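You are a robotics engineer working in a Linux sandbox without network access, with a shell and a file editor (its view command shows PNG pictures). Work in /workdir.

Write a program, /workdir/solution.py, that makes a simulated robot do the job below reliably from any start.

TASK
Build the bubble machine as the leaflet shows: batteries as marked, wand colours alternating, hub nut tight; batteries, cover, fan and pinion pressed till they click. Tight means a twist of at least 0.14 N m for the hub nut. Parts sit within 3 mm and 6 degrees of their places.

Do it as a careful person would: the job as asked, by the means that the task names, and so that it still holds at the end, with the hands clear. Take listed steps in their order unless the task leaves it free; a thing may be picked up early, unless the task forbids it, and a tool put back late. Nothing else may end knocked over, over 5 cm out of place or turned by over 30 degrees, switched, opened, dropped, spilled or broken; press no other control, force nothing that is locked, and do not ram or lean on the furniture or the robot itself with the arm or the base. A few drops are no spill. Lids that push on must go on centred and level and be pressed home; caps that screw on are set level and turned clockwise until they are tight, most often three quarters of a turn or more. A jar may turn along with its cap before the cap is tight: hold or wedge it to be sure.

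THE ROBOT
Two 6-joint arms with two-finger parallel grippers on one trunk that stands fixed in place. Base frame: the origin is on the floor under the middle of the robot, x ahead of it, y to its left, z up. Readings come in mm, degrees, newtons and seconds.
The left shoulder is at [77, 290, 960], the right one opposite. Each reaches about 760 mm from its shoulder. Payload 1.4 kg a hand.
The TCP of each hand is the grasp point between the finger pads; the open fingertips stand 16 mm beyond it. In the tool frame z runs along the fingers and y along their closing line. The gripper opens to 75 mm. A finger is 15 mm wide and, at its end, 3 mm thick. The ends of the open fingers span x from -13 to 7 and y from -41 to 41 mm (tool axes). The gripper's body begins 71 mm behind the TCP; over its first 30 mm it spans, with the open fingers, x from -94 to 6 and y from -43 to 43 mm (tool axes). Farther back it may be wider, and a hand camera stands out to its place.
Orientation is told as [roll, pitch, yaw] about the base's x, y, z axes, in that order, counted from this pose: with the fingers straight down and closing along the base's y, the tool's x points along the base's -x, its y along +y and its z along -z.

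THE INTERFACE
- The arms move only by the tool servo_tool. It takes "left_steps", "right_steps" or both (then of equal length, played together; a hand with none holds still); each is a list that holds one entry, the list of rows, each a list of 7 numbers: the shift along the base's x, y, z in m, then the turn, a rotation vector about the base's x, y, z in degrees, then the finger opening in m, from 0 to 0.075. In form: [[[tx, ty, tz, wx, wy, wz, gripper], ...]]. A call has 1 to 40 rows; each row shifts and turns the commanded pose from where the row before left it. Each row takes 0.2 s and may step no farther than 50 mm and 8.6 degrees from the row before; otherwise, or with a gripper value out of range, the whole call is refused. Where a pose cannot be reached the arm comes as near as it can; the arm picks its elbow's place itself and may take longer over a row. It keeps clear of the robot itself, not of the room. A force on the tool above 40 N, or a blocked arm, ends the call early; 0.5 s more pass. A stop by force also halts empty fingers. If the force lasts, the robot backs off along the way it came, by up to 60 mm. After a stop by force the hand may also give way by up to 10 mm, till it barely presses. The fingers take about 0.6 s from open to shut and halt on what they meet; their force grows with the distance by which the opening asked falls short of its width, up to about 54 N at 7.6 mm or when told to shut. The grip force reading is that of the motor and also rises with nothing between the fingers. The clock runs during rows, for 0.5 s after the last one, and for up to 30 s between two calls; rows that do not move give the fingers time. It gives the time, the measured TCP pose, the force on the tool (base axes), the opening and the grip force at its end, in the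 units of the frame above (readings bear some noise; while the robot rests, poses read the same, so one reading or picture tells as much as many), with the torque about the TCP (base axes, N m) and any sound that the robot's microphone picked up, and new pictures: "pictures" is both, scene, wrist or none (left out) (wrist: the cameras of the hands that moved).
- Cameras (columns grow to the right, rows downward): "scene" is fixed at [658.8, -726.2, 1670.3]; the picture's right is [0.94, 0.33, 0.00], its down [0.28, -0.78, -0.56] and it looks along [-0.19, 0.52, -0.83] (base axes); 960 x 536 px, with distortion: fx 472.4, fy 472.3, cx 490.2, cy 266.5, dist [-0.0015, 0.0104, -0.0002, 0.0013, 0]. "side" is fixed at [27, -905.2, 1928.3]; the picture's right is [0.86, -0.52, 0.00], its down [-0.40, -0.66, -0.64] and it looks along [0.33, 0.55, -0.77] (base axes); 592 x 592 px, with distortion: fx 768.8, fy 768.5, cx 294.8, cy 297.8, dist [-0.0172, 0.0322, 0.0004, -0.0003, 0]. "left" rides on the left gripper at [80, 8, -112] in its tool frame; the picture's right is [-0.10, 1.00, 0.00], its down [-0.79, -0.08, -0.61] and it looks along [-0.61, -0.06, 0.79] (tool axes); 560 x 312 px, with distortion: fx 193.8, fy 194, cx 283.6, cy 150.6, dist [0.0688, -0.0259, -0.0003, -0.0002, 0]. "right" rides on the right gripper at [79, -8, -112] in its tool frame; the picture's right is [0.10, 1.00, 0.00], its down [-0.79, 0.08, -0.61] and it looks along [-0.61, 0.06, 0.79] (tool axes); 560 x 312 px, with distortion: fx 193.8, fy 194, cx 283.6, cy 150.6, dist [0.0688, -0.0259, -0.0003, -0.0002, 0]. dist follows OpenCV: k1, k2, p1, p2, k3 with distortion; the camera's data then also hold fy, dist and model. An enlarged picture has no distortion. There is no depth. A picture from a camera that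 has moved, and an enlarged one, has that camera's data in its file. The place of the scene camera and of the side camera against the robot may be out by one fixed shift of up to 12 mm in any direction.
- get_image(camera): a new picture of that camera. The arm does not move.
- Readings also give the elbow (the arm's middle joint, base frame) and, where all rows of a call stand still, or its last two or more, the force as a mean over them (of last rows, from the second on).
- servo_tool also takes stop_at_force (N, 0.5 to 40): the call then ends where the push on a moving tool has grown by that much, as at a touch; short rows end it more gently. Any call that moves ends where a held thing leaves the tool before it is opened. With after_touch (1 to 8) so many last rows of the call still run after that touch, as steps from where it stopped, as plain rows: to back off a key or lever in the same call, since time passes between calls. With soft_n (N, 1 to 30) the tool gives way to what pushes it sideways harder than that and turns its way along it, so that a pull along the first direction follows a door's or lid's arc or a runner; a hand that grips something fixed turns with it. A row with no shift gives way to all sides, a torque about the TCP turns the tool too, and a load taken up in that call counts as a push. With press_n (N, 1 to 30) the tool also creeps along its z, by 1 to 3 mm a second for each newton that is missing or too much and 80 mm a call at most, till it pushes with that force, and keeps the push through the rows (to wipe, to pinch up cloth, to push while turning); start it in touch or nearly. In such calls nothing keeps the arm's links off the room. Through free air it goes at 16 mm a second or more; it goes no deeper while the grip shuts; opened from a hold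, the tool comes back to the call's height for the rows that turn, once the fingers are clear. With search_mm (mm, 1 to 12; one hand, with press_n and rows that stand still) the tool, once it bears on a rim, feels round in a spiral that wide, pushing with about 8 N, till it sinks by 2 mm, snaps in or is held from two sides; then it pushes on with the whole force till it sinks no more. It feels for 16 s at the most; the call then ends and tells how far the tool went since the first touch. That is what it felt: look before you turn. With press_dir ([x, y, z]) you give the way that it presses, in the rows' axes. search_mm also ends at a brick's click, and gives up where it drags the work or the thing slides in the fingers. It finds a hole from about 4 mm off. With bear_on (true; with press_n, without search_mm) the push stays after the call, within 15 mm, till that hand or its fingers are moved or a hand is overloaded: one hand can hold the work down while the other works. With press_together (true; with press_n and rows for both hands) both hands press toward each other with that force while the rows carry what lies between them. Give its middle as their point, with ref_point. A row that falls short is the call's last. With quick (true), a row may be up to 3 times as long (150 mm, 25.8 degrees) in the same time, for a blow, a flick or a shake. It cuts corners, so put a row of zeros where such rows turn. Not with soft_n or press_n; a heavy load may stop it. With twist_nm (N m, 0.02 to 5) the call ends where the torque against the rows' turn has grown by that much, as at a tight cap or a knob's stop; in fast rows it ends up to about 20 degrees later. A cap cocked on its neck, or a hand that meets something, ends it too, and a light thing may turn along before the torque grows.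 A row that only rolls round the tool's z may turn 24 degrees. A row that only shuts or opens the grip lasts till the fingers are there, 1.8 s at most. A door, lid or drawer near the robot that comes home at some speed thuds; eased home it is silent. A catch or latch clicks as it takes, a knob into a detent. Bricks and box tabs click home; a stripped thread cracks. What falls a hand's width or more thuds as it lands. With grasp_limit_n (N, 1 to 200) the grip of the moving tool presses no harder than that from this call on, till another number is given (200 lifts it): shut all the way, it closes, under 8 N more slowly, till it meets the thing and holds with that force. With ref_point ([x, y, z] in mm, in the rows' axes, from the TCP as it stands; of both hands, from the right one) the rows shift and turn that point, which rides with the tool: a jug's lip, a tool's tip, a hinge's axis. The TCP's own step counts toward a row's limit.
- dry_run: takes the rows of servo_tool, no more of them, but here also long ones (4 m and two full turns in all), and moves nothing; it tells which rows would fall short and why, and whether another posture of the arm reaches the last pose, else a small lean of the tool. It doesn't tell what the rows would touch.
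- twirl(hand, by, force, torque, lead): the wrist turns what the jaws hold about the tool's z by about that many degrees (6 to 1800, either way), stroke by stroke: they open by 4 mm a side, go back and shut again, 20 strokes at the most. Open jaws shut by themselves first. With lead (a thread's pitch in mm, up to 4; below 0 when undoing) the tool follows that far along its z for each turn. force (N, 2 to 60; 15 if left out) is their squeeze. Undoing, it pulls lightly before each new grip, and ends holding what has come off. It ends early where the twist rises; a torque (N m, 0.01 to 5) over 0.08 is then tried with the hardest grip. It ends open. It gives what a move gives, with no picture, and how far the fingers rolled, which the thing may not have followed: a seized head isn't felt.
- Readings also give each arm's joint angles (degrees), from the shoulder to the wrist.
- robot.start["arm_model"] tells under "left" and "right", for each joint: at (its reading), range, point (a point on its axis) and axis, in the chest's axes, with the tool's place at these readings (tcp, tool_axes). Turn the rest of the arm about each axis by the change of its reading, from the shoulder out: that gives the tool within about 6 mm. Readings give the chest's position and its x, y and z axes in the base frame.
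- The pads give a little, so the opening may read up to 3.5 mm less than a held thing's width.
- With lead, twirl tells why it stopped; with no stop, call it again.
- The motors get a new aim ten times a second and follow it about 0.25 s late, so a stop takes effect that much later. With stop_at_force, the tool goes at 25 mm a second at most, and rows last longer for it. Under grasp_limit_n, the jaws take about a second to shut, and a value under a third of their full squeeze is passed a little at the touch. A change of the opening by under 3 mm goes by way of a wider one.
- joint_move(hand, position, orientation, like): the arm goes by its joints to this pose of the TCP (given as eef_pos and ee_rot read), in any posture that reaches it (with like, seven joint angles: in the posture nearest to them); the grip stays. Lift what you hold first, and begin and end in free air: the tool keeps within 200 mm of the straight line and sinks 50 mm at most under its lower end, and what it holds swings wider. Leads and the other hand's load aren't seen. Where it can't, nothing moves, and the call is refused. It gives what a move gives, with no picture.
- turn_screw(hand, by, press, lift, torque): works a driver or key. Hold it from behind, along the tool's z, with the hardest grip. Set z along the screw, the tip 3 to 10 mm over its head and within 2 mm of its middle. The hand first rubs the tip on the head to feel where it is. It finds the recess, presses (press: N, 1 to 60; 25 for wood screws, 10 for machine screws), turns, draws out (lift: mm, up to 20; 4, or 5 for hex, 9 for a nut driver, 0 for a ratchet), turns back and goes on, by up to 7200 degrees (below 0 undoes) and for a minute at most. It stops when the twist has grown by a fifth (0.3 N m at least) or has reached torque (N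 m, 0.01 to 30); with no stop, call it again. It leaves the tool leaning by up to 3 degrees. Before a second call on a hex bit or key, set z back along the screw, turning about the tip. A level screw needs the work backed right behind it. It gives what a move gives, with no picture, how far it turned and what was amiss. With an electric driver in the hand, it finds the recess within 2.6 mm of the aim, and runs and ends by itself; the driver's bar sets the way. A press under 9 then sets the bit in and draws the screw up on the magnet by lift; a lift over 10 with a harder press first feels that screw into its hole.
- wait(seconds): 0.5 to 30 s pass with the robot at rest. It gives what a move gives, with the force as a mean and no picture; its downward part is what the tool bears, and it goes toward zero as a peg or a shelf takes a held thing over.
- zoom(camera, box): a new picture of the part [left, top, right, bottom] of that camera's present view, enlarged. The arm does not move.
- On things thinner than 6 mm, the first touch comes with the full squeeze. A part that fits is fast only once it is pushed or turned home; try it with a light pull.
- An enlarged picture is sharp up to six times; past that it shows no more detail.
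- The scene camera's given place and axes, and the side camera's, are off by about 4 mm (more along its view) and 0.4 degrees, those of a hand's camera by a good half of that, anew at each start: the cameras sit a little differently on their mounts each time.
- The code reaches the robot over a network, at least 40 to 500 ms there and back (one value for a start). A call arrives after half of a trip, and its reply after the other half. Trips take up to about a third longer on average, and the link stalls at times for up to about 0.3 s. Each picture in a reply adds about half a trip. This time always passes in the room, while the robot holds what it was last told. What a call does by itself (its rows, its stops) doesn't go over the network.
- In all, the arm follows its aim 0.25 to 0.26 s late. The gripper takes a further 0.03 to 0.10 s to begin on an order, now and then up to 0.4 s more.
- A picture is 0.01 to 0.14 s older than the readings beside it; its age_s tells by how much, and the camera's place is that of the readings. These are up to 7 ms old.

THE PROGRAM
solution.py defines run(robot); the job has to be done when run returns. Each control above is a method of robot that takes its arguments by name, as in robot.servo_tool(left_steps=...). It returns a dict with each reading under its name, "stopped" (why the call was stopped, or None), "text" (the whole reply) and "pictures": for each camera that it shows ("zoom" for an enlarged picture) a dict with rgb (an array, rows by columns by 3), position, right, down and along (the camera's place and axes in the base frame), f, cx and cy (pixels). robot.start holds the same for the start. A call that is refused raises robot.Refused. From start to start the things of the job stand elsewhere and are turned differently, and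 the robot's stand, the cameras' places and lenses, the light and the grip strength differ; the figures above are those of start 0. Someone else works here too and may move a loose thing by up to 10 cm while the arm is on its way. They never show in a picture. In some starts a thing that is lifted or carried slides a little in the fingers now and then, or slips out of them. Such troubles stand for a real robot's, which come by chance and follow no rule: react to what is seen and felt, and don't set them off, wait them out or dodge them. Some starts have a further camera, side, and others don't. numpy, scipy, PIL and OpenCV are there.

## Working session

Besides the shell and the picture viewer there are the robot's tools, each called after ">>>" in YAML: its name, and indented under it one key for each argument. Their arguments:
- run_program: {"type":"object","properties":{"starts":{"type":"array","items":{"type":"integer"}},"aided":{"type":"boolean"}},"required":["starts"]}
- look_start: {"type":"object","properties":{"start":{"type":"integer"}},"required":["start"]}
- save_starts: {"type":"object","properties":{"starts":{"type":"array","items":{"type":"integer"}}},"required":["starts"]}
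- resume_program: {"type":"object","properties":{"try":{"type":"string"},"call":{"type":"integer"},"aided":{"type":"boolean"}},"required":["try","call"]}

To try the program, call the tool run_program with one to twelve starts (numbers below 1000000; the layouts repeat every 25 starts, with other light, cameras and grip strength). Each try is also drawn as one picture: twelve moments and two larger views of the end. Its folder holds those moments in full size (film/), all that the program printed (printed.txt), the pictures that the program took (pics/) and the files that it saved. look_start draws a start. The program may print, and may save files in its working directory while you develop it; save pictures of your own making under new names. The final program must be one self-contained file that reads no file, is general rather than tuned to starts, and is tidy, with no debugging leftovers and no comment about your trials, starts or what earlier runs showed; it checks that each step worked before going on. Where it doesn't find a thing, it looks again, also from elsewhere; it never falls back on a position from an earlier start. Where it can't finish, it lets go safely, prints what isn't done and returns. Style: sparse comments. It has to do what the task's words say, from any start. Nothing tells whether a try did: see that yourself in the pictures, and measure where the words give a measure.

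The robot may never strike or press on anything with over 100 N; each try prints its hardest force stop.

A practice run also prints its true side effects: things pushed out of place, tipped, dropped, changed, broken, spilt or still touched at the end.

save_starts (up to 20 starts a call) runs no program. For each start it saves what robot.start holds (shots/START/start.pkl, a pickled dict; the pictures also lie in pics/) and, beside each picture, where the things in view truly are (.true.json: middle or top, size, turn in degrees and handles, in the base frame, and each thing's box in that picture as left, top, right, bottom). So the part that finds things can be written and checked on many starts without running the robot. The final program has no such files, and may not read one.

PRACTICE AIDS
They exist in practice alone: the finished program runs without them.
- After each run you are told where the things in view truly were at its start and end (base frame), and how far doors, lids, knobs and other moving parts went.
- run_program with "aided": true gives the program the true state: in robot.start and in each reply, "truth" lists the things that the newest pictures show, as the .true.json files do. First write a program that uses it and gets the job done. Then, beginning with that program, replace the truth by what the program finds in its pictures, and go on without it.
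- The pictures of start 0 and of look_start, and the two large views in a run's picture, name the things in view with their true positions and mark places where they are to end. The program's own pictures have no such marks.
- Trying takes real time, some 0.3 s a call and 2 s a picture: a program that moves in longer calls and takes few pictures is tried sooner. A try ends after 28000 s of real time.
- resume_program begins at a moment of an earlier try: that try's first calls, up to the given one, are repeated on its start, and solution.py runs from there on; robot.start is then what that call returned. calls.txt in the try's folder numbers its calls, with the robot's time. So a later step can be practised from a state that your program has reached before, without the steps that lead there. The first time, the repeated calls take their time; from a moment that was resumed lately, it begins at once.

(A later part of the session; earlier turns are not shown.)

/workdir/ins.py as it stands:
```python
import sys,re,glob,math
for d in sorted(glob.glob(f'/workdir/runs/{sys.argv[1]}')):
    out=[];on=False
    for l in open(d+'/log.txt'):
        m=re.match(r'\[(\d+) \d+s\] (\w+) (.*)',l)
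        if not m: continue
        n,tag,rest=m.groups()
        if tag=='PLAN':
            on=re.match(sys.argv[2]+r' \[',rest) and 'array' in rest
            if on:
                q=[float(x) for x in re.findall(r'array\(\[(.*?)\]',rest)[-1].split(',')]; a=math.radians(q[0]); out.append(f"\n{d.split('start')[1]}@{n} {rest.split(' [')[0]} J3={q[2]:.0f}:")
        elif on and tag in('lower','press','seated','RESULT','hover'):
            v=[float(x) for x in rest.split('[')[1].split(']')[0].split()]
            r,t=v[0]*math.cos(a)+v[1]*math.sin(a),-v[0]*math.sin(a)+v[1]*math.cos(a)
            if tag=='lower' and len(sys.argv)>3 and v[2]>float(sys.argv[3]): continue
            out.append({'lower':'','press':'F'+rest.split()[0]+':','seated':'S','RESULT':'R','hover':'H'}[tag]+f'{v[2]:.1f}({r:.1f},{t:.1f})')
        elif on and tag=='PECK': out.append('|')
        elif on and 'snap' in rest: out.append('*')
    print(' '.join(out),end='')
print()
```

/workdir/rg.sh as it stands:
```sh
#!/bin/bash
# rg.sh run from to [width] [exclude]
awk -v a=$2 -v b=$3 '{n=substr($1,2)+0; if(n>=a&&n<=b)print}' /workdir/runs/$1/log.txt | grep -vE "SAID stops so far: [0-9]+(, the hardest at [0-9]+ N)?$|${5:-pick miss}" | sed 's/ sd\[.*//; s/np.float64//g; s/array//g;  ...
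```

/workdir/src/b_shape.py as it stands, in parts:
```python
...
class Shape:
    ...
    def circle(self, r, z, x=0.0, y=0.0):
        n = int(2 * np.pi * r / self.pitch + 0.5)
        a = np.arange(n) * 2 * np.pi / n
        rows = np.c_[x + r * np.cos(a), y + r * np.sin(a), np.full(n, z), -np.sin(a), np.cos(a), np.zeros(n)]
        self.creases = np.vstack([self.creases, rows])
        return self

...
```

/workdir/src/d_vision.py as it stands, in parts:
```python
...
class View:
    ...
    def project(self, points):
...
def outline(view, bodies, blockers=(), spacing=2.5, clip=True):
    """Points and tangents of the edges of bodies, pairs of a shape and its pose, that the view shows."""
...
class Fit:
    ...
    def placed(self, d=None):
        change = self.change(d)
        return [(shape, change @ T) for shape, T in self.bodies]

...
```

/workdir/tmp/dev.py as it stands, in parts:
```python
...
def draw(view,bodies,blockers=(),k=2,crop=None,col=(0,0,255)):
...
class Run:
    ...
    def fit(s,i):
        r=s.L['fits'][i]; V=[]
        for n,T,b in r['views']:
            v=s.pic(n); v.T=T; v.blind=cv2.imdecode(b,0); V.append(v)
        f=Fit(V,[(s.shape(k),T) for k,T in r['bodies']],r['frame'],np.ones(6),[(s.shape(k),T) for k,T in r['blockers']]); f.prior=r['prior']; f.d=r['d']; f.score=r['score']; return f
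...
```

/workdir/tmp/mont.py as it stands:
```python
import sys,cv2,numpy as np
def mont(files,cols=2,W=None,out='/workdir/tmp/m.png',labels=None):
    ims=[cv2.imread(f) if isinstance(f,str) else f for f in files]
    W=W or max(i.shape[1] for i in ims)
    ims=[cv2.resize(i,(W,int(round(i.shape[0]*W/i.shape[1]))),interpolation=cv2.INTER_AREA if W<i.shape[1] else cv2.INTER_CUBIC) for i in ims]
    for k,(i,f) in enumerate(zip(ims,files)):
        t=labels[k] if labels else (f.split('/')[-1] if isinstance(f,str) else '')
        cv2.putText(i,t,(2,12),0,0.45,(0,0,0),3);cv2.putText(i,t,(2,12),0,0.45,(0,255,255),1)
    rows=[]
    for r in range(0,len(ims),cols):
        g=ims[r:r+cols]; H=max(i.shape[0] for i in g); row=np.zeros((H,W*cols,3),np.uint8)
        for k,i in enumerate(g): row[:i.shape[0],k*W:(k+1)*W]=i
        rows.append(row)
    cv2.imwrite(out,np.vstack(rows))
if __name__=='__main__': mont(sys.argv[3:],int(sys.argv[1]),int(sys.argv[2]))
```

```bash
cd /workdir; python ins.py '020_start[12]*' '(pink wand|yellow wand)' 8 | cut -c1-330; python ins.py '020_start0' '(pink wand|yellow wand)' 8 | cut -c1-400
```

```text
11@565 yellow wand J3=75: 5.9(-0.8,0.3) 3.3(0.4,0.1) 0.8(1.6,-0.8) 0.9(1.7,-0.8) 0.9(2.0,-1.1) 
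11@590 yellow wand J3=77: 7.5(-0.9,0.3) 2.2(-0.5,-0.4) -1.0(-0.4,-0.2) F5:-1.6(-0.8,-0.6) S-0.7(-0.5,0.2) R-0.1(-0.8,-0.0) 
11@620 pink wand J3=84: 6.8(0.3,0.6) 3.2(-0.4,0.2) -2.8(0.4,-0.4) F5:-3.5(-0.2,-1.3) S-1.1(1.2,0.9) R-0.2(0.2,2.0) R-0.6(0.3,3.0) R-0.4(0.5,1.4) 
11@665 pink wand J3=88: 6.8(0.3,-1.0) 2.8(-0.6,-0.8) -2.1(-0.6,0.8) F5:-2.9(-1.3,-0.1) S-1.6(0.6,1.0) R0.2(-0.1,2.2) R-0.4(-0.1,2.2) 
11@699 pink wand J3=66: 1.9(-0.8,-0.1) -1.5(-0.4,-0.2) F5:-2.0(-0.5,-0.2) S-1.9(0.7,-0.8) R0.7(0.7,0.6) R-0.2(1.1,-0.8) 
11@739 yellow wand J3=97: 4.3(-0.8,-0.3) -1.7(-0.3,0.3) F5:-2.4(-0.5,0.4) S-1.1(1.2,-0.8) R-0.3(3.2,-1.4) R-0.2(1.0,-1.0) 
11@774 yellow wand J3=72: 6.7(0.9,1.9) 4.3(1.2,1.0) -0.8(-0.5,0.0) F5:-1.2(-1.4,0.5) S-1.9(0.9,0.7) R-2.1(0.5,1.7) R-0.2(-0.5,0.8) 
11@815 pink wand J3=84: 7.6(0.1,-0.6) 4.6(-0.8,-0.1) 0.9(1.1,-0.1) F5:-3.0(-0.5,-0.1) S-2.2(-0.0,-1.4) R-0.8(0.5,-2.5) R-0.3(0.1,-0.4)
17@526 yellow wand J3=71: 3.7(1.4,-0.5) -1.2(0.6,0.2) -2.0(0.4,-0.0) F5:-3.6(-0.3,-0.1) S-0.7(-0.2,-0.1) R0.2(-0.4,0.6) 
17@562 pink wand J3=70: 7.5(0.9,0.4) 6.0(1.5,-0.1) 1.7(1.7,0.2) 1.2(1.7,0.0) F5:0.6(0.8,-0.0) S4.5(2.3,0.3) | 6.0(0.2,-0.2) 6.3(1.6,-0.1) 4.5(1.5,0.2) 4.3(1.7,0.1) F5:4.1(1.1,-0.0) F9:2.8(0.5,-0.4) | 6.6(1.2,0.3) 2.5(0.2,0.2) -3.3(0.3,-0.0) F5:-4.4(-0.5,-0.6) S-1.6(1.3,1.1) R-0.9(0.5,2.7) R-0.8(1.2,1.9) 
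17@619 pink wand J3=57: 7.1(0.8,-0.2) 0.9(-0.8,-0.3) -1.2(0.3,-0.1) F5:-2.8(-0.6,0.0) S-2.0(0.8,-0.4) R-0.2(0.3,-0.4) 
17@653 yellow wand J3=61: 
17@677 yellow wand J3=62: 
17@708 yellow wand J3=105: 5.9(0.7,0.2) -0.4(-0.1,-0.2) -2.0(1.2,0.1) F5:-3.5(0.2,0.6) S-1.7(1.4,-0.6) R-0.2(0.5,-1.3) 
17@740 yellow wand J3=106: 
17@759 yellow wand J3=105: 3.8(-0.3,-0.0) -2.0(0.5,-0.3) F5:-3.8(-0.0,0.7) S-0.7(0.3,-2.7) R-0.7(-0.2,-2.6) R-0.7(1.0,-0.9) 
17@802 pink wand J3=70: 6.5(1.6,0.5) 2.2(0.3,0.2) -2.1(0.7,0.2) F5:-3.6(-0.1,0.8) S-3.0(1.3,-2.4) R-0.2(0.1,-3.8) R-0.6(-1.7,-3.8) R0.2(-1.2,-3.5)
2@617 yellow wand J3=59: 5.8(0.8,0.2) 4.6(1.6,-0.5) 0.3(1.1,-0.0) F5:-1.0(0.3,0.1) S0.0(0.4,-0.3) R-1.0(0.3,0.8) 
2@647 pink wand J3=61: 5.2(0.5,1.9) 5.0(1.0,1.6) 4.5(1.0,1.8) F5:3.6(-0.2,1.6) F9:2.9(-0.7,1.0) | 6.9(0.2,1.2) 3.9(2.1,-0.2) 3.3(2.5,0.1) F5:2.6(1.3,-0.6) F9:1.8(0.5,-1.1) | 4.3(-0.3,-0.3) -1.4(0.2,-0.2) F5:-2.4(-0.7,-0.9) S-1.6(1.3,0.3) R0.0(1.1,0.1) 
2@700 pink wand J3=61: 3.1(-0.4,-0.3) -1.1(0.3,0.0) -0.8(0.5,0.0) F5:-1.8(-0.5,-0.4) S-2.1(1.0,0.8) R-0.7(0.8,0.3) 
2@736 yellow wand J3=84: 5.6(-1.2,-0.1) 2.5(-0.5,0.2) -2.1(-1.0,1.5) -2.1(-0.6,0.5) 
2@759 yellow wand J3=83: 7.8(-0.1,-0.2) 1.2(-0.6,-0.5) -2.5(0.4,-0.1) F5:-3.4(-0.2,-0.6) S-2.3(1.8,-0.8) R-1.1(1.9,-1.3) 
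2@791 yellow wand J3=70: 6.1(-1.8,-1.4) 0.7(-0.4,-0.5) -1.7(0.2,-0.3) F5:-2.4(-0.4,0.3) S-0.9(0.2,-0.9) R-0.4(0.0,-0.7) 
2@823 pink wand J3=61: 3.2(0.3,-1.6) 3.5(-0.3,0.6) -2.2(-0.5,-0.2) -2.3(-0.3,-0.4) 
2@844 pink wand J3=61: 7.3(0.8,-1.0) 1.0(-0.5,-0.5) 0.3(-0.4,-0.5) F5:-5.9(0.0,-1.4) S-1.4(1.0,0.3) R-1.2(0.8,0.1)

0@540 yellow wand J3=61: 7.5(-0.9,3.6) 3.7(0.7,-0.1) -2.1(1.1,0.3) F5:-2.7(0.5,-0.4) S-1.7(1.3,-0.0) R-0.3(0.3,0.3) 
0@571 pink wand J3=67: 8.0(0.4,2.4) 6.1(1.1,1.7) 5.8(1.5,1.8) F5:4.1(2.3,1.2) F9:2.6(2.4,0.5) | 5.6(-0.5,-0.6) 4.8(1.3,0.2) -0.8(1.3,-0.5) F5:-2.1(0.7,-1.3) S0.2(0.1,-0.2) R-1.3(-1.4,-2.6) R-0.1(0.3,-0.1) R0.3(0.5,0.5) 
0@634 pink wand J3=60: F5:13.1(-1.4,2.5) | F5:12.6(-1.0,1.2) | F5:11.5(0.5,0.6) | F5:11.6(0.5,-0.6) | F5:11.2(1.8,0.8) | F5:11.1(1.3,-0.2) | F5:11.5(1.6,3.0) | F5:11.5(1.2,0.4) | F5:11.8(0.4,0.3) | F5:11.8(0.7,0.9) | 2.3(-1.2,0.9) -0.1(-0.7,-0.3) -0.9(-0.6,0.4) -1.0(-0.8,0.1) 
0@730 pink wand J3=67: F5:11.6(1.1,1.2) | F5:11.5(1.3,0.6) | F5:10.5(1.1,0.6) | F5:9.9(2.9,-2.7) | F5:10.1(1.6,-0.3) | 5.8(-1.9,0.2) 4.6(-1.5,0.2) 3.2(1.1,-0.0) F5:1.8(1.1,-1.6) F9:0.5(0.9,-2.0) S2.9(2.5,-0.4) | 6.1(-1.5,0.2) 4.7(0.8,0.2) 3.1(1.6,0.3) F5:2.5(1.6,0.5) F9:0.7(1.4,-0.4) S3.0(4.2,1.2) | 4.8(-1.0,-0.6) 1.9(1.1,0.1) 1.1(1.3,0.1) F5:0.3(-0.1,-1.3) S1.2(0.5,-0.8) R3.6(1.6,-2.4) R2.1(-0.1,
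0@883 pink wand J3=97: 
0@955 pink wand J3=97: 4.7(-0.5,0.7) -2.1(0.9,0.9) F5:-3.9(0.6,0.1) S0.8(-2.4,-0.0) R-0.4(1.1,0.7) 
0@990 pink wand J3=59:
```

```bash
cd /workdir; ./rg.sh 020_start17 815 841 110 "lower|press|slid|pick"; ./rg.sh 020_start0 606 619 110 "lower|press|slid|pick"; cd tmp; cat > q.py <<'E'
from dev import *
ims=[]
for run,lo,hi in (('020_start17',825,841),('020_start0',606,619)):
    R=Run(run)
    I=[i for i,f in enumerate(R.L['fits']) if f['tag']=='RESULT' and lo<=f['n']<=hi]
    for i in I[:2]:
        f=R.fit(i)
        for v in f.views:
            im=draw(v,f.placed(),f.blockers,k=1)
            p,t=outline(v,f.blockers)
            for x,y in v.project(p): cv2.circle(im,(int(x*16),int(y*16)),10,(0,255,0),-1,cv2.LINE_AA,4)
            ims.append(im)
mont(ims,3,530)
E
python q.py
```

```text
815 base #454 0.34 n1360 d[1.2 -1.7 -0.2 -0.0 0.2 0.46]
816 in hand pink wand #456 0.64 n212 d[-0.0 -0.1 0.6 0.0 1.6 0.44]
819 locate right 3 #457 0.34 n4131 d[0.8 -1.4 -0.2 -0.2 -0.1 0.41]
819 locate right 9 #458 0.34 n4129 d[0.8 -1.4 -0.2 -0.2 -0.1 0.42]
820 locate left 3 #459 0.37 n1517 d[4.2 1.2 0.0 0.2 0.0 -0.86]
820 locate left 9 #460 0.37 n1533 d[7.6 -0.4 -3.0 -0.2 0.5 -1.27]
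820 in hand pink wand #461 0.59 n238 d[0.4 -0.0 -0.8 0.0 0.6 0.06]
820 parent #462 0.38 n247 d[-0.7 -1.6 0. -0. 0. -2.41]
820 aim [-1.4 4.9 19.1 0.9 0.3 2.0] [0.1 -0.0 0.74]
822 locate right 0.7 #463 0.43 n2762 d[-0.1 -0.1 -0.1 -0.1 -0.0 0.09]
822 in hand pink wand #464 0.63 n212 d[-0.2 0.0 0.5 -0.0 -0.2 -0.09]
822 parent #465 0.51 n150 d[-0.1 -0.1 0. -0. 0. -0.08]
828 locate right 1 #466 0.33 n2512 d[-0.9 0.6 0.1 0.3 -0.1 0.02]
828 locate right 9 #467 0.35 n2597 d[-1.0 1.3 -2.7 -0.5 -1.5 -0.6 ]
829 locate left 1 #468 0.30 n1691 d[-4.7 0.8 -1.5 -0.3 0.2 0.99]
829 locate left 9 #469 0.33 n1709 d[-6.5 4.9 -8.7 -1.9 0.0 1.26]
829 in hand pink wand #470 0.61 n201 d[-0.1 0.0 0.3 0.1 -0.2 0.04]
829 parent #471 0.41 n171 d[-0.8 1.4 -0. -0. -0. -0.42]
829 seated [2.4 -1.3 -2.9 -0.6 -0.0 0.6] [0.6 0.1 3.16]
832 locate right 1 #472 0.30 n2650 d[0.0 -0.6 0.4 -0.0 0.2 0.16]
832 locate right 9 #473 0.32 n2573 d[-0.0 -1.6 2.0 0.5 0.8 0.73]
833 locate left 1 #474 0.25 n1748 d[-0.0 -0.9 -0.0 0.0 0.4 0.33]
833 locate left 9 #475 0.26 n1747 d[1.3 -1.7 -1.6 -0.1 0.8 0.34]
833 RESULT pink wand [2.1 -3.1 -0.2 -6.7 1.0 -0.6] #476 0.19 n289 d[-0.8 1.6 2.7 5.6 2.6 -1.33]
836 locate right 3 #477 0.28 n2733 d[0.8 0.6 -0.0 0.1 0.2 -0.23]
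836 locate right 9 #478 0.29 n2745 d[0.9 0.5 -0.0 0.1 0.3 -0.19]
837 locate left 3 #479 0.25 n1745 d[1.7 -1.6 -0.8 0.0 0.6 0.14]
837 locate left 9 #480 0.26 n1740 d[2.1 -1.7 -0.5 0.0 0.7 0.17]
837 RESULT pink wand [0.5 -4.1 -0.5 -0.9 -0.0 4.2] #481 0.65 n318 d[-0.0 3.3 2.3 0.1 0.2 3.58]
840 locate right 3 #482 0.30 n3110 d[0.2 -0.2 0.0 -0.0 -0.1 0.01]
840 locate right 9 #483 0.29 n3113 d[0.2 -0.4 0.1 -0.0 -0.0 0.1 ]
841 locate left 3 #484 0.26 n1739 d[-0.3 0.9 0.6 -0.0 0.0 0.08]
841 locate left 9 #485 0.26 n1734 d[-0.2 0.5 1.1 0.0 0.2 0.19]
841 RESULT pink wand [0.9 -3.6 0.1 0.3 -6.9 -1.6] #486 0.24 n337 d[-0.0 2.7 3.0 -4.7 5.0 -2.37]
841 SETBACK it does not sit right
606 locate right 1 #330 0.35 n476 d[1.1 0.0 -1.5 0.2 0.2 0.25]
606 locate right 9 #331 0.44 n494 d[1.1 -0.0 -1.5 -0.3 0.2 0.03]
607 locate left 1 #332 0.37 n1171 d[2.5 -2.2 0.2 0.1 0.7 0.06]
607 locate left 9 #333 0.37 n1175 d[5.3 -3.5 -0.0 0.1 1.1 -0.27]
607 in hand pink wand #334 0.59 n413 d[-0.2 -0.1 0.1 -0.7 -0.8 0.52]
607 parent #335 0.46 n353 d[0.0 -0.2 -0. 0. 0. -0.4 ]
607 seated [0.2 -0.1 0.1 0.6 -0.1 -0.2] [-1.5 -0.3 3.13]
610 locate right 1 #336 0.28 n624 d[-0.9 -1.1 1.2 0.0 -0.2 0.29]
610 locate right 9 #337 0.29 n615 d[-1.0 -1.3 1.8 -0.1 -0.2 0.82]
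611 locate left 1 #338 0.25 n1209 d[-0.2 0.3 2.0 0.3 -0.4 -0.27]
611 locate left 9 #339 0.27 n1202 d[-0.8 2.3 4.3 0.5 -0.7 -0.42]
611 RESULT pink wand [-0.3 -2.9 -1.3 1. 0.6 3.7] #340 0.19 n333 d[0.9 -2.6 -1.4 -0.1 0.9 3.99]
614 locate right 3 #341 0.32 n1940 d[-1.6 1.1 -0.1 -0.4 -0.1 -0.87]
614 locate right 9 #342 0.32 n1937 d[-1.6 1.1 -0.1 -0.4 -0.0 -0.88]
615 locate left 3 #343 0.29 n1210 d[-0.7 2.4 2.4 0.2 -0.3 -0.4 ]
615 locate left 9 #344 0.29 n1210 d[-0.7 2.5 2.5 0.2 -0.3 -0.4 ]
615 RESULT pink wand [0.2 -0.0 -0.1 3.6 -2.0 -2.7] #345 0.11 n288 d[0.0 0.1 -0.3 3.6 -0.0 -2.48]
618 locate right 3 #346 0.37 n2142 d[-0.0 0.0 0.3 -0.0 -0.3 0.27]
618 locate right 9 #347 0.37 n2142 d[-0.1 0. 0.3 -0.0 -0.3 0.28]
619 locate left 3 #348 0.25 n1104 d[0.3 -0.1 0.6 0.1 0.0 -0.03]
619 locate left 9 #349 0.25 n1104 d[0.3 -0.1 0.6 0.1 0.0 -0.04]
619 RESULT pink wand [0.2 0.6 0.3 -0.8 2.5 -2.8] #350 0.09 n240 d[-0.3 0.7 0.1 -2.5 1.5 -2.65]
619 SETBACK it does not sit right
```

View /workdir/tmp/m.png

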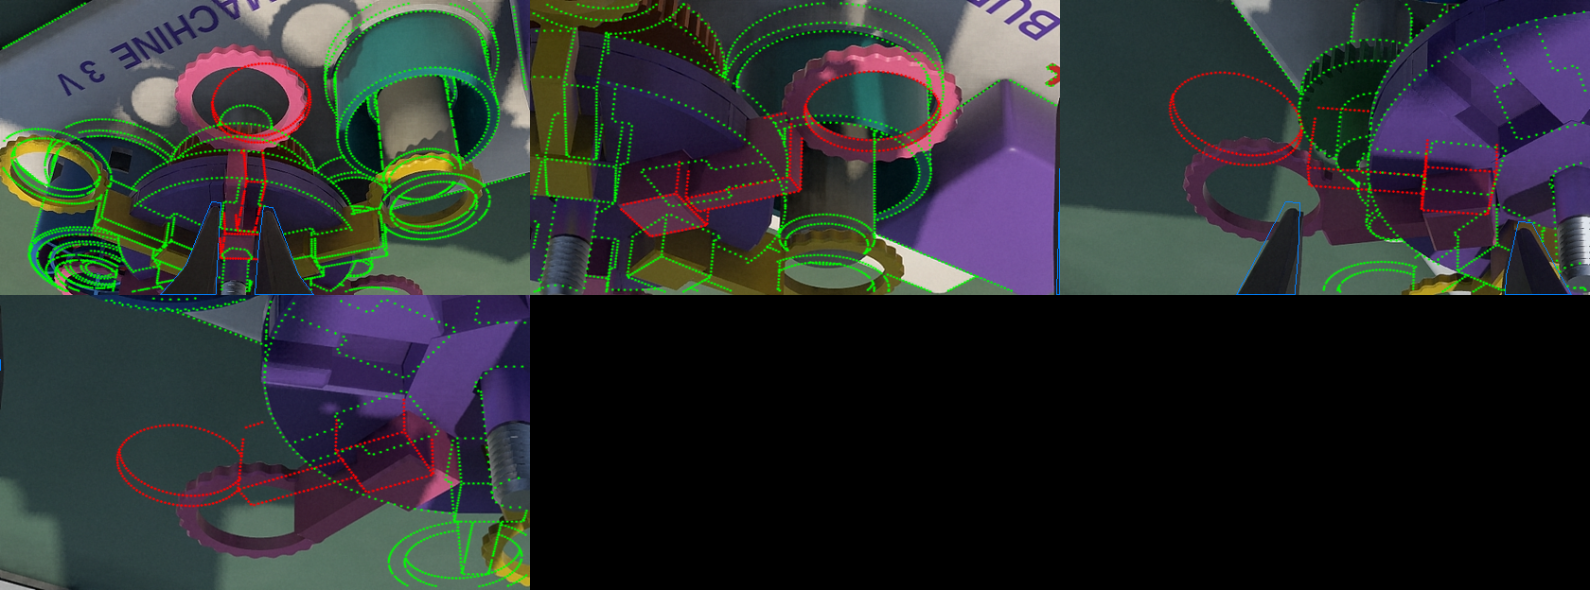

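```bash
cd /workdir && wc -l src/*.py && cat mk.sh mkr.sh && cat src/f_arm.py
```

```text
  176 src/a_geom.py
  106 src/b_shape.py
  162 src/c_parts.py
  221 src/d_vision.py
  132 src/e_find.py
  240 src/f_arm.py
  166 src/g_plan.py
  283 src/h_bench.py
  421 src/i_build.py
   99 src/z_dev.py
 2006 total
#!/bin/bash
# usage: mk.sh [experiment file]
cd /workdir; cat src/[a-z]_*.py $1 > solution.py; python -c "import solution" 
#!/bin/bash
# usage: mkr.sh experiment run checkpoint
cd /workdir; cat src/[a-z]_*.py $1 > solution.py
python - <<P >> solution.py
import pickle,base64,zlib
L=pickle.load(open('/workdir/runs/$2/log.pkl','rb'))
print("STATE=zlib.decompress(base64.b64decode(%r))"%base64.b64encode(zlib.compress(L['states'][$3])))
print("FIRST=$3")
P
python -c "import solution"


# ---------------------------------------------------------------- an arm

class Setback(Exception):
    """A step went wrong and may be tried again."""


class Arm:
    """Drives one arm by its joints, making up for friction, and learns where its tool truly is."""

    STIFFNESS = np.array([1.5, 1.5, 1.5, 0.21, 0.21, 0.21])  # N m per degree
    PLAY = 0.14  # backlash of the first joint, either way

    def __init__(self, robot, hand):
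        self.robot, self.hand = robot, hand
        self.command = self.read_pose(robot.start)
        self.q = joints(hand, self.command)
        # How far each joint's aim runs ahead of it, backward and forward.
        self.trail = np.array([[-0.25, -0.9, -0.7, -0.42, -0.33, -0.26], [0.25, 0.78, 0.45, 0.35, 0.33, 0.26]])
        self.told_mount = inv(self.command) @ View(robot.start["pictures"][hand]).T
        self.mount = self.told_mount
        self.forget()
        self.opening = 75.0
        self.load = None
        self.heard = ""
        self.note(robot.start)

    def forget(self):
        """The flaws are six joint offsets, a shift of the whole arm and the wrist's sag."""
        self.flaws, self.nudge = np.zeros(10), np.eye(4)
        self.doubt = np.diag(np.array([0.5, 0.5, 0.5, 4, 3, 4, 25, 25, 10, 0.7]) ** 2)

    def read_pose(self, reply):
        T = shift(*reply[self.hand + "_eef_pos"])
        T[:3, :3] = Rotation.from_euler("xyz", reply[self.hand + "_ee_rot"], degrees=True).as_matrix()
        return T @ DOWN

    def note(self, reply):
        self.motors = joints(self.hand, self.read_pose(reply))
        self.q = np.r_[np.clip(self.q[0], self.motors[0] - self.PLAY, self.motors[0] + self.PLAY), self.motors[1:]]
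        self.heard += "".join(line for line in reply["text"].splitlines() if line.startswith("heard"))
        self.width = reply[self.hand + "_width"]
        self.force = np.array(reply.get(self.hand + "_mean force", reply[self.hand + "_ft_force"]), float)
        self.moment = np.array(reply[self.hand + "_moment"], float)

    def offsets(self, q, flaws):
        return flaws[:6] + np.multiply.outer(np.sin(np.radians(q[..., 1:4].sum(-1))), (0, 0, 0, flaws[9], 0, 0))

    def pose(self, q=None, flaws=None):
        q, flaws = self.q if q is None else q, self.flaws if flaws is None else flaws
        return self.nudge @ shift(*flaws[6:9]) @ forward(self.hand, q + self.offsets(q, flaws))

    def solve(self, T):
        q = joints(self.hand, shift(*-self.flaws[6:9]) @ inv(self.nudge) @ T)
        return q - self.offsets(q - self.flaws[:6], self.flaws)

    def jacobian(self, q, point):
        T = self.pose(q) @ shift(*point)
        return np.array([gap(T, self.pose(q + 0.01 * e) @ shift(*point)) for e in np.eye(6)]).T / 0.01

    def learn(self, T, covariance):
        """Corrects the flaws by a measured pose of the tool."""
        self.nudge = np.eye(4)
        now = self.pose()
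        slopes = np.array([gap(now, self.pose(flaws=self.flaws + 0.01 * e)) for e in np.eye(10)]).T / 0.01
        noise = covariance + np.diag([1.2, 1.2, 1.2, 0.25, 0.25, 0.2]) ** 2
        gain = self.doubt @ slopes.T @ inv(slopes @ self.doubt @ slopes.T + noise)
        self.flaws = self.flaws + gain @ gap(now, T)
        self.doubt = self.doubt - gain @ slopes @ self.doubt

    def assume(self, T):
        """Takes a measured pose for true, as long as the tool stays about here."""
        self.nudge = T @ inv(self.pose()) @ self.nudge

    def held(self):
        return Thing(self.load.kind, self.pose() @ self.load.T)

    def between_pads(self, thing):
        """Whether both finger pads would touch a thing in this pose."""
        pads = [[(x, side * self.width / 2, z) for x in (-5, 1, 7) for z in (-4, 3, 10, 16)] for side in (-1, 1)]
        return abs(thing.kind.shape.distance(carry(inv(thing.T) @ self.pose(), pads))).min(1).max() < 2.5 or thing.kind is HUB

    def bones(self, q=None):
        """Points along the middle of the arm's links, of the hand and of its camera."""
        q = self.q if q is None else q
        shoulder = shift(*SHOULDER[self.hand] + self.flaws[6:9]) @ rz(q[0])
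        elbow = shoulder @ shift(20) @ ry(q[1]) @ shift(z=UPPER)
        hand = carry(self.pose(q), [WRIST, (75, 0, -120), (-65, 0, -90), (0, 0, -20)])
        chain = np.array([pos(shoulder), pos(elbow), pos(elbow @ ry(q[2] - 90) @ shift(245, 0, 60)), *hand])
        return np.linspace(chain[:-1], chain[1:], 5, axis=1)

    def facing(self, point, yaw, lean, distance, above=0.0):
        """The tool's pose in which its camera has a point in the middle of its picture, or by a share above."""
        T = tool(point, yaw, lean)
        return shift(*point - carry(T @ self.mount, (0, -above * distance, distance))) @ T

    def off_trunk(self, T):
        """How far the fingers and the camera stay ahead of the robot's trunk."""
        x, _, z = np.moveaxis(np.array([pos(T), pos(T @ self.told_mount)]) - self.flaws[6:9], -1, 0)
        return (x - 194 + np.interp(z, (885, 920, 1040, 1140), (0, 35, 35, 135))).min(0)

    def spare(self, T):
        """Roughly how many degrees the arm has to spare in a pose."""
        return np.minimum(slack(self.solve(T)), 2 + self.off_trunk(T) / 2)

    def within_reach(self, T):
        """The pose itself or, where the arm cannot take it, the next best at the same height."""
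        for _ in range(60):
            q = self.solve(T)
            swing = rz(q[0])[:3, :3]
            if q[2] < LOWEST[2] + 3:
                T = moved(T, np.r_[-4 * swing[:, 0], 0, 0, 0])
            elif q[3] > HIGHEST[3] - 1.5:
                T = moved(T, np.r_[0, 0, 0, -1.5 * swing[:, 1]])
            elif self.off_trunk(T) < -3:
                T = shift(3) @ T
            else:
                break
        return T

    def drive(self, aims, rest=0, **options):
        """Plays these joint aims, then rows that stand still. The robot takes rows to 0.1 mm and 0.01 degrees."""
        rows = []
        for aim in aims:
            goal = forward(self.hand, np.clip(aim, LOWEST, HIGHEST))
            step = gap(self.command, goal)
            for n in range(int(max(norm(step[:3]) / 48, norm(step[3:]) / 8.3)) + 1, 0, -1):
                step = gap(self.command, goal) / n
                rows.append(np.r_[step[:3].round(1), step[3:].round(2)])
                self.command = moved(self.command, rows[-1])
        rows = [[*(row[:3] / 1000).tolist(), *row[3:].tolist(), float(self.opening) / 1000]
                for row in rows + [np.zeros(6)] * rest]
        for first in range(0, len(rows), 40):
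            reply = self.robot.servo_tool(**{self.hand + "_steps": [rows[first:first + 40]]}, **options)
            self.note(reply)
            if reply["stopped"]:
                self.command = self.read_pose(reply)
                if "left the tool" in reply["text"]:
                    if not self.load:
                        done = np.argmin([abs(aim - self.motors).max() for aim in aims] or [0])
                        return self.drive(aims[done:], rest, **options)
                    self.width = 0.0
                raise Setback(reply["stopped"])
            if "out of reach" in reply["text"]:
                self.reset_command(reply)
                raise Setback("the arm cannot go there")

    def reset_command(self, reply):
        """After rows that fell short the commanded pose is unknown, so it is set anew."""
        self.command = self.read_pose(reply)
        self.note(self.robot.joint_move(hand=self.hand, position=reply[self.hand + "_eef_pos"],
                                        orientation=reply[self.hand + "_ee_rot"], like=reply[self.hand + "_joint angles"]))

    def follow(self, path, push=None, rest=0, **options):
        """Moves through joint angles, each led by its friction; push gives further torques for each."""
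        if any(carry(self.pose(q), PAD)[2] < TABLE - 8 for q in path):
            raise Setback("the way leads into the table")
        aims, way, before = [], np.zeros(6), self.q
        for k, q in enumerate(path):
            q = q + (0 if push is None else push[k] / self.STIFFNESS)
            way = np.clip(way + (q - before) / 0.04, -1, 1)
            aims.append(q + self.trail.mean(0) + way * ((self.trail[1] - self.trail[0]) / 2 + self.PLAY * np.eye(6)[0]))
            before = q
        self.drive(aims, rest, **options)
        if push is None and norm(self.force) < 2.5:
            for j in np.flatnonzero(abs(way) == 1):
                side = int(way[j] > 0)
                self.trail[side, j] += 0.25 * np.clip(aims[-1][j] - self.motors[j] - self.trail[side, j], -0.4, 0.4)

    def line(self, start, end, pace):
        step = gap(start, end)
        n = int(max(norm(step[:3]) / pace, norm(step[3:]) / 5)) + 1
        return [self.solve(self.within_reach(moved(start, step * (k + 1) / n))) for k in range(n)]

    def glide(self, path):
        """The same way, cut into rows that start and end gently."""
        poses = [self.pose(q) for q in path]
        steps = np.array([gap(a, b) for a, b in zip(poses, poses[1:])])
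        paces = [norm(steps[:, :3], axis=1) / 24, norm(steps[:, 3:], axis=1) / 5, abs(np.diff(path, axis=0))[:, :4].max(1) / 3.5]
        rows = np.r_[0, np.cumsum(np.max(paces, 0))]
        marks = rows[-1] * np.sin(np.linspace(0, np.pi / 2, int(rows[-1] + min(2 * rows[-1], 2)) + 2)[1:]) ** 2
        return list(np.array([np.interp(marks, rows, angles) for angles in np.transpose(path)]).T)

    def go(self, T, point=PAD, pace=12.0, rest=0):
        """Moves straight. The wrist sticks over small angles, so there the big joints alone place the point."""
        path = np.array(self.line(self.pose(), T, pace))
        wanted = carry(self.pose(path[-1]), point)
        goal = np.where(abs(path[-1] - self.q) < (0, 0, 0, 0.4, 0.4, 0.4), self.q, path[-1])
        goal[:3] += np.linalg.solve(self.jacobian(goal, point)[:3, :3], wanted - carry(self.pose(goal), point))
        if abs(goal - path[-1]).max() < 1:
            path += np.outer(np.arange(1, len(path) + 1) / len(path), goal - path[-1])
        self.follow(path, rest=rest)

    def push(self, point, force, twist=0.0, path=None, **options):
        """Presses a point of the tool down with a force in N and twists clockwise by N m, here or along a path."""
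        shares, path = (np.ones(len(path)), path) if path else ((0.5, 1), [self.q] * 2)
        wrench = np.array([0, 0, -np.degrees(force) / 1000, 0, 0, -twist])
        self.follow(path, [share * wrench @ self.jacobian(q, point) for share, q in zip(shares, path)], 2, **options)

    def grip(self, opening, **options):
        self.opening = float(np.clip(opening, 0, 75))
        self.drive([], 2, **options)

    def look(self, points=None, border=6.0):
        """A picture from the hand's camera, enlarged round these points if any."""
        if points is None:
            picture = self.robot.get_image(camera=self.hand)["pictures"][self.hand]
        else:
            wide = View(self.robot.start["pictures"][self.hand])
            wide.T = self.pose() @ self.mount
            picture = self.robot.zoom(camera=self.hand, box=wide.box(points, border))["pictures"]["zoom"]
        view = View(picture)
        view.T, view.doubt = self.pose() @ self.mount, 2.5
        self.mask_hand(view)
        return view

    def mask_hand(self, view):
        levels = (16.5, 2, -11.6, -18, -36, -52, -71)
        for side, pair in itertools.product((-1, 1), zip(levels, levels[1:])):
            view.cover(carry(self.pose(), [(x, side * (self.width / 2 + y), z) for z in pair
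                                           for x in (finger_section(z)[0], 7) for y in (0.7, finger_section(z)[1] + 0.5)]))
        view.cover(carry(self.pose(), list(itertools.product((-94, 7), (-62, 62), (-68, -110)))))

    def mask_arm(self, view):
        ball = 55 * unit(np.array(list(itertools.product((-1, 0, 1), repeat=3))))
        for bone in self.bones():
            view.cover(np.vstack([bone[0] + ball, bone[-1] + ball]))

    def find_fingers(self):
        """Measures where the camera sits on the hand, from the open fingers' outline."""
        views = [self.look(carry(self.pose(), [(0, side * 42, 16), (0, side * 42, -25)])) for side in (-1, 1)]
        views.insert(0, self.look())
        for view in views:
            view.T, view.blind[:] = self.told_mount, 0
        fit = Fit(views, [(FINGERS, np.eye(4))], self.told_mount, [2, 2, 3, 0.2, 0.2, 0.2])
        fit.search(14, [np.array([0, 0, z, 0, 0, 0]) for z in range(-9, 10, 3)])
        if fit.score > 0.4:
            self.mount = inv(fit.change()) @ self.told_mount
        return fit.score > 0.4
```

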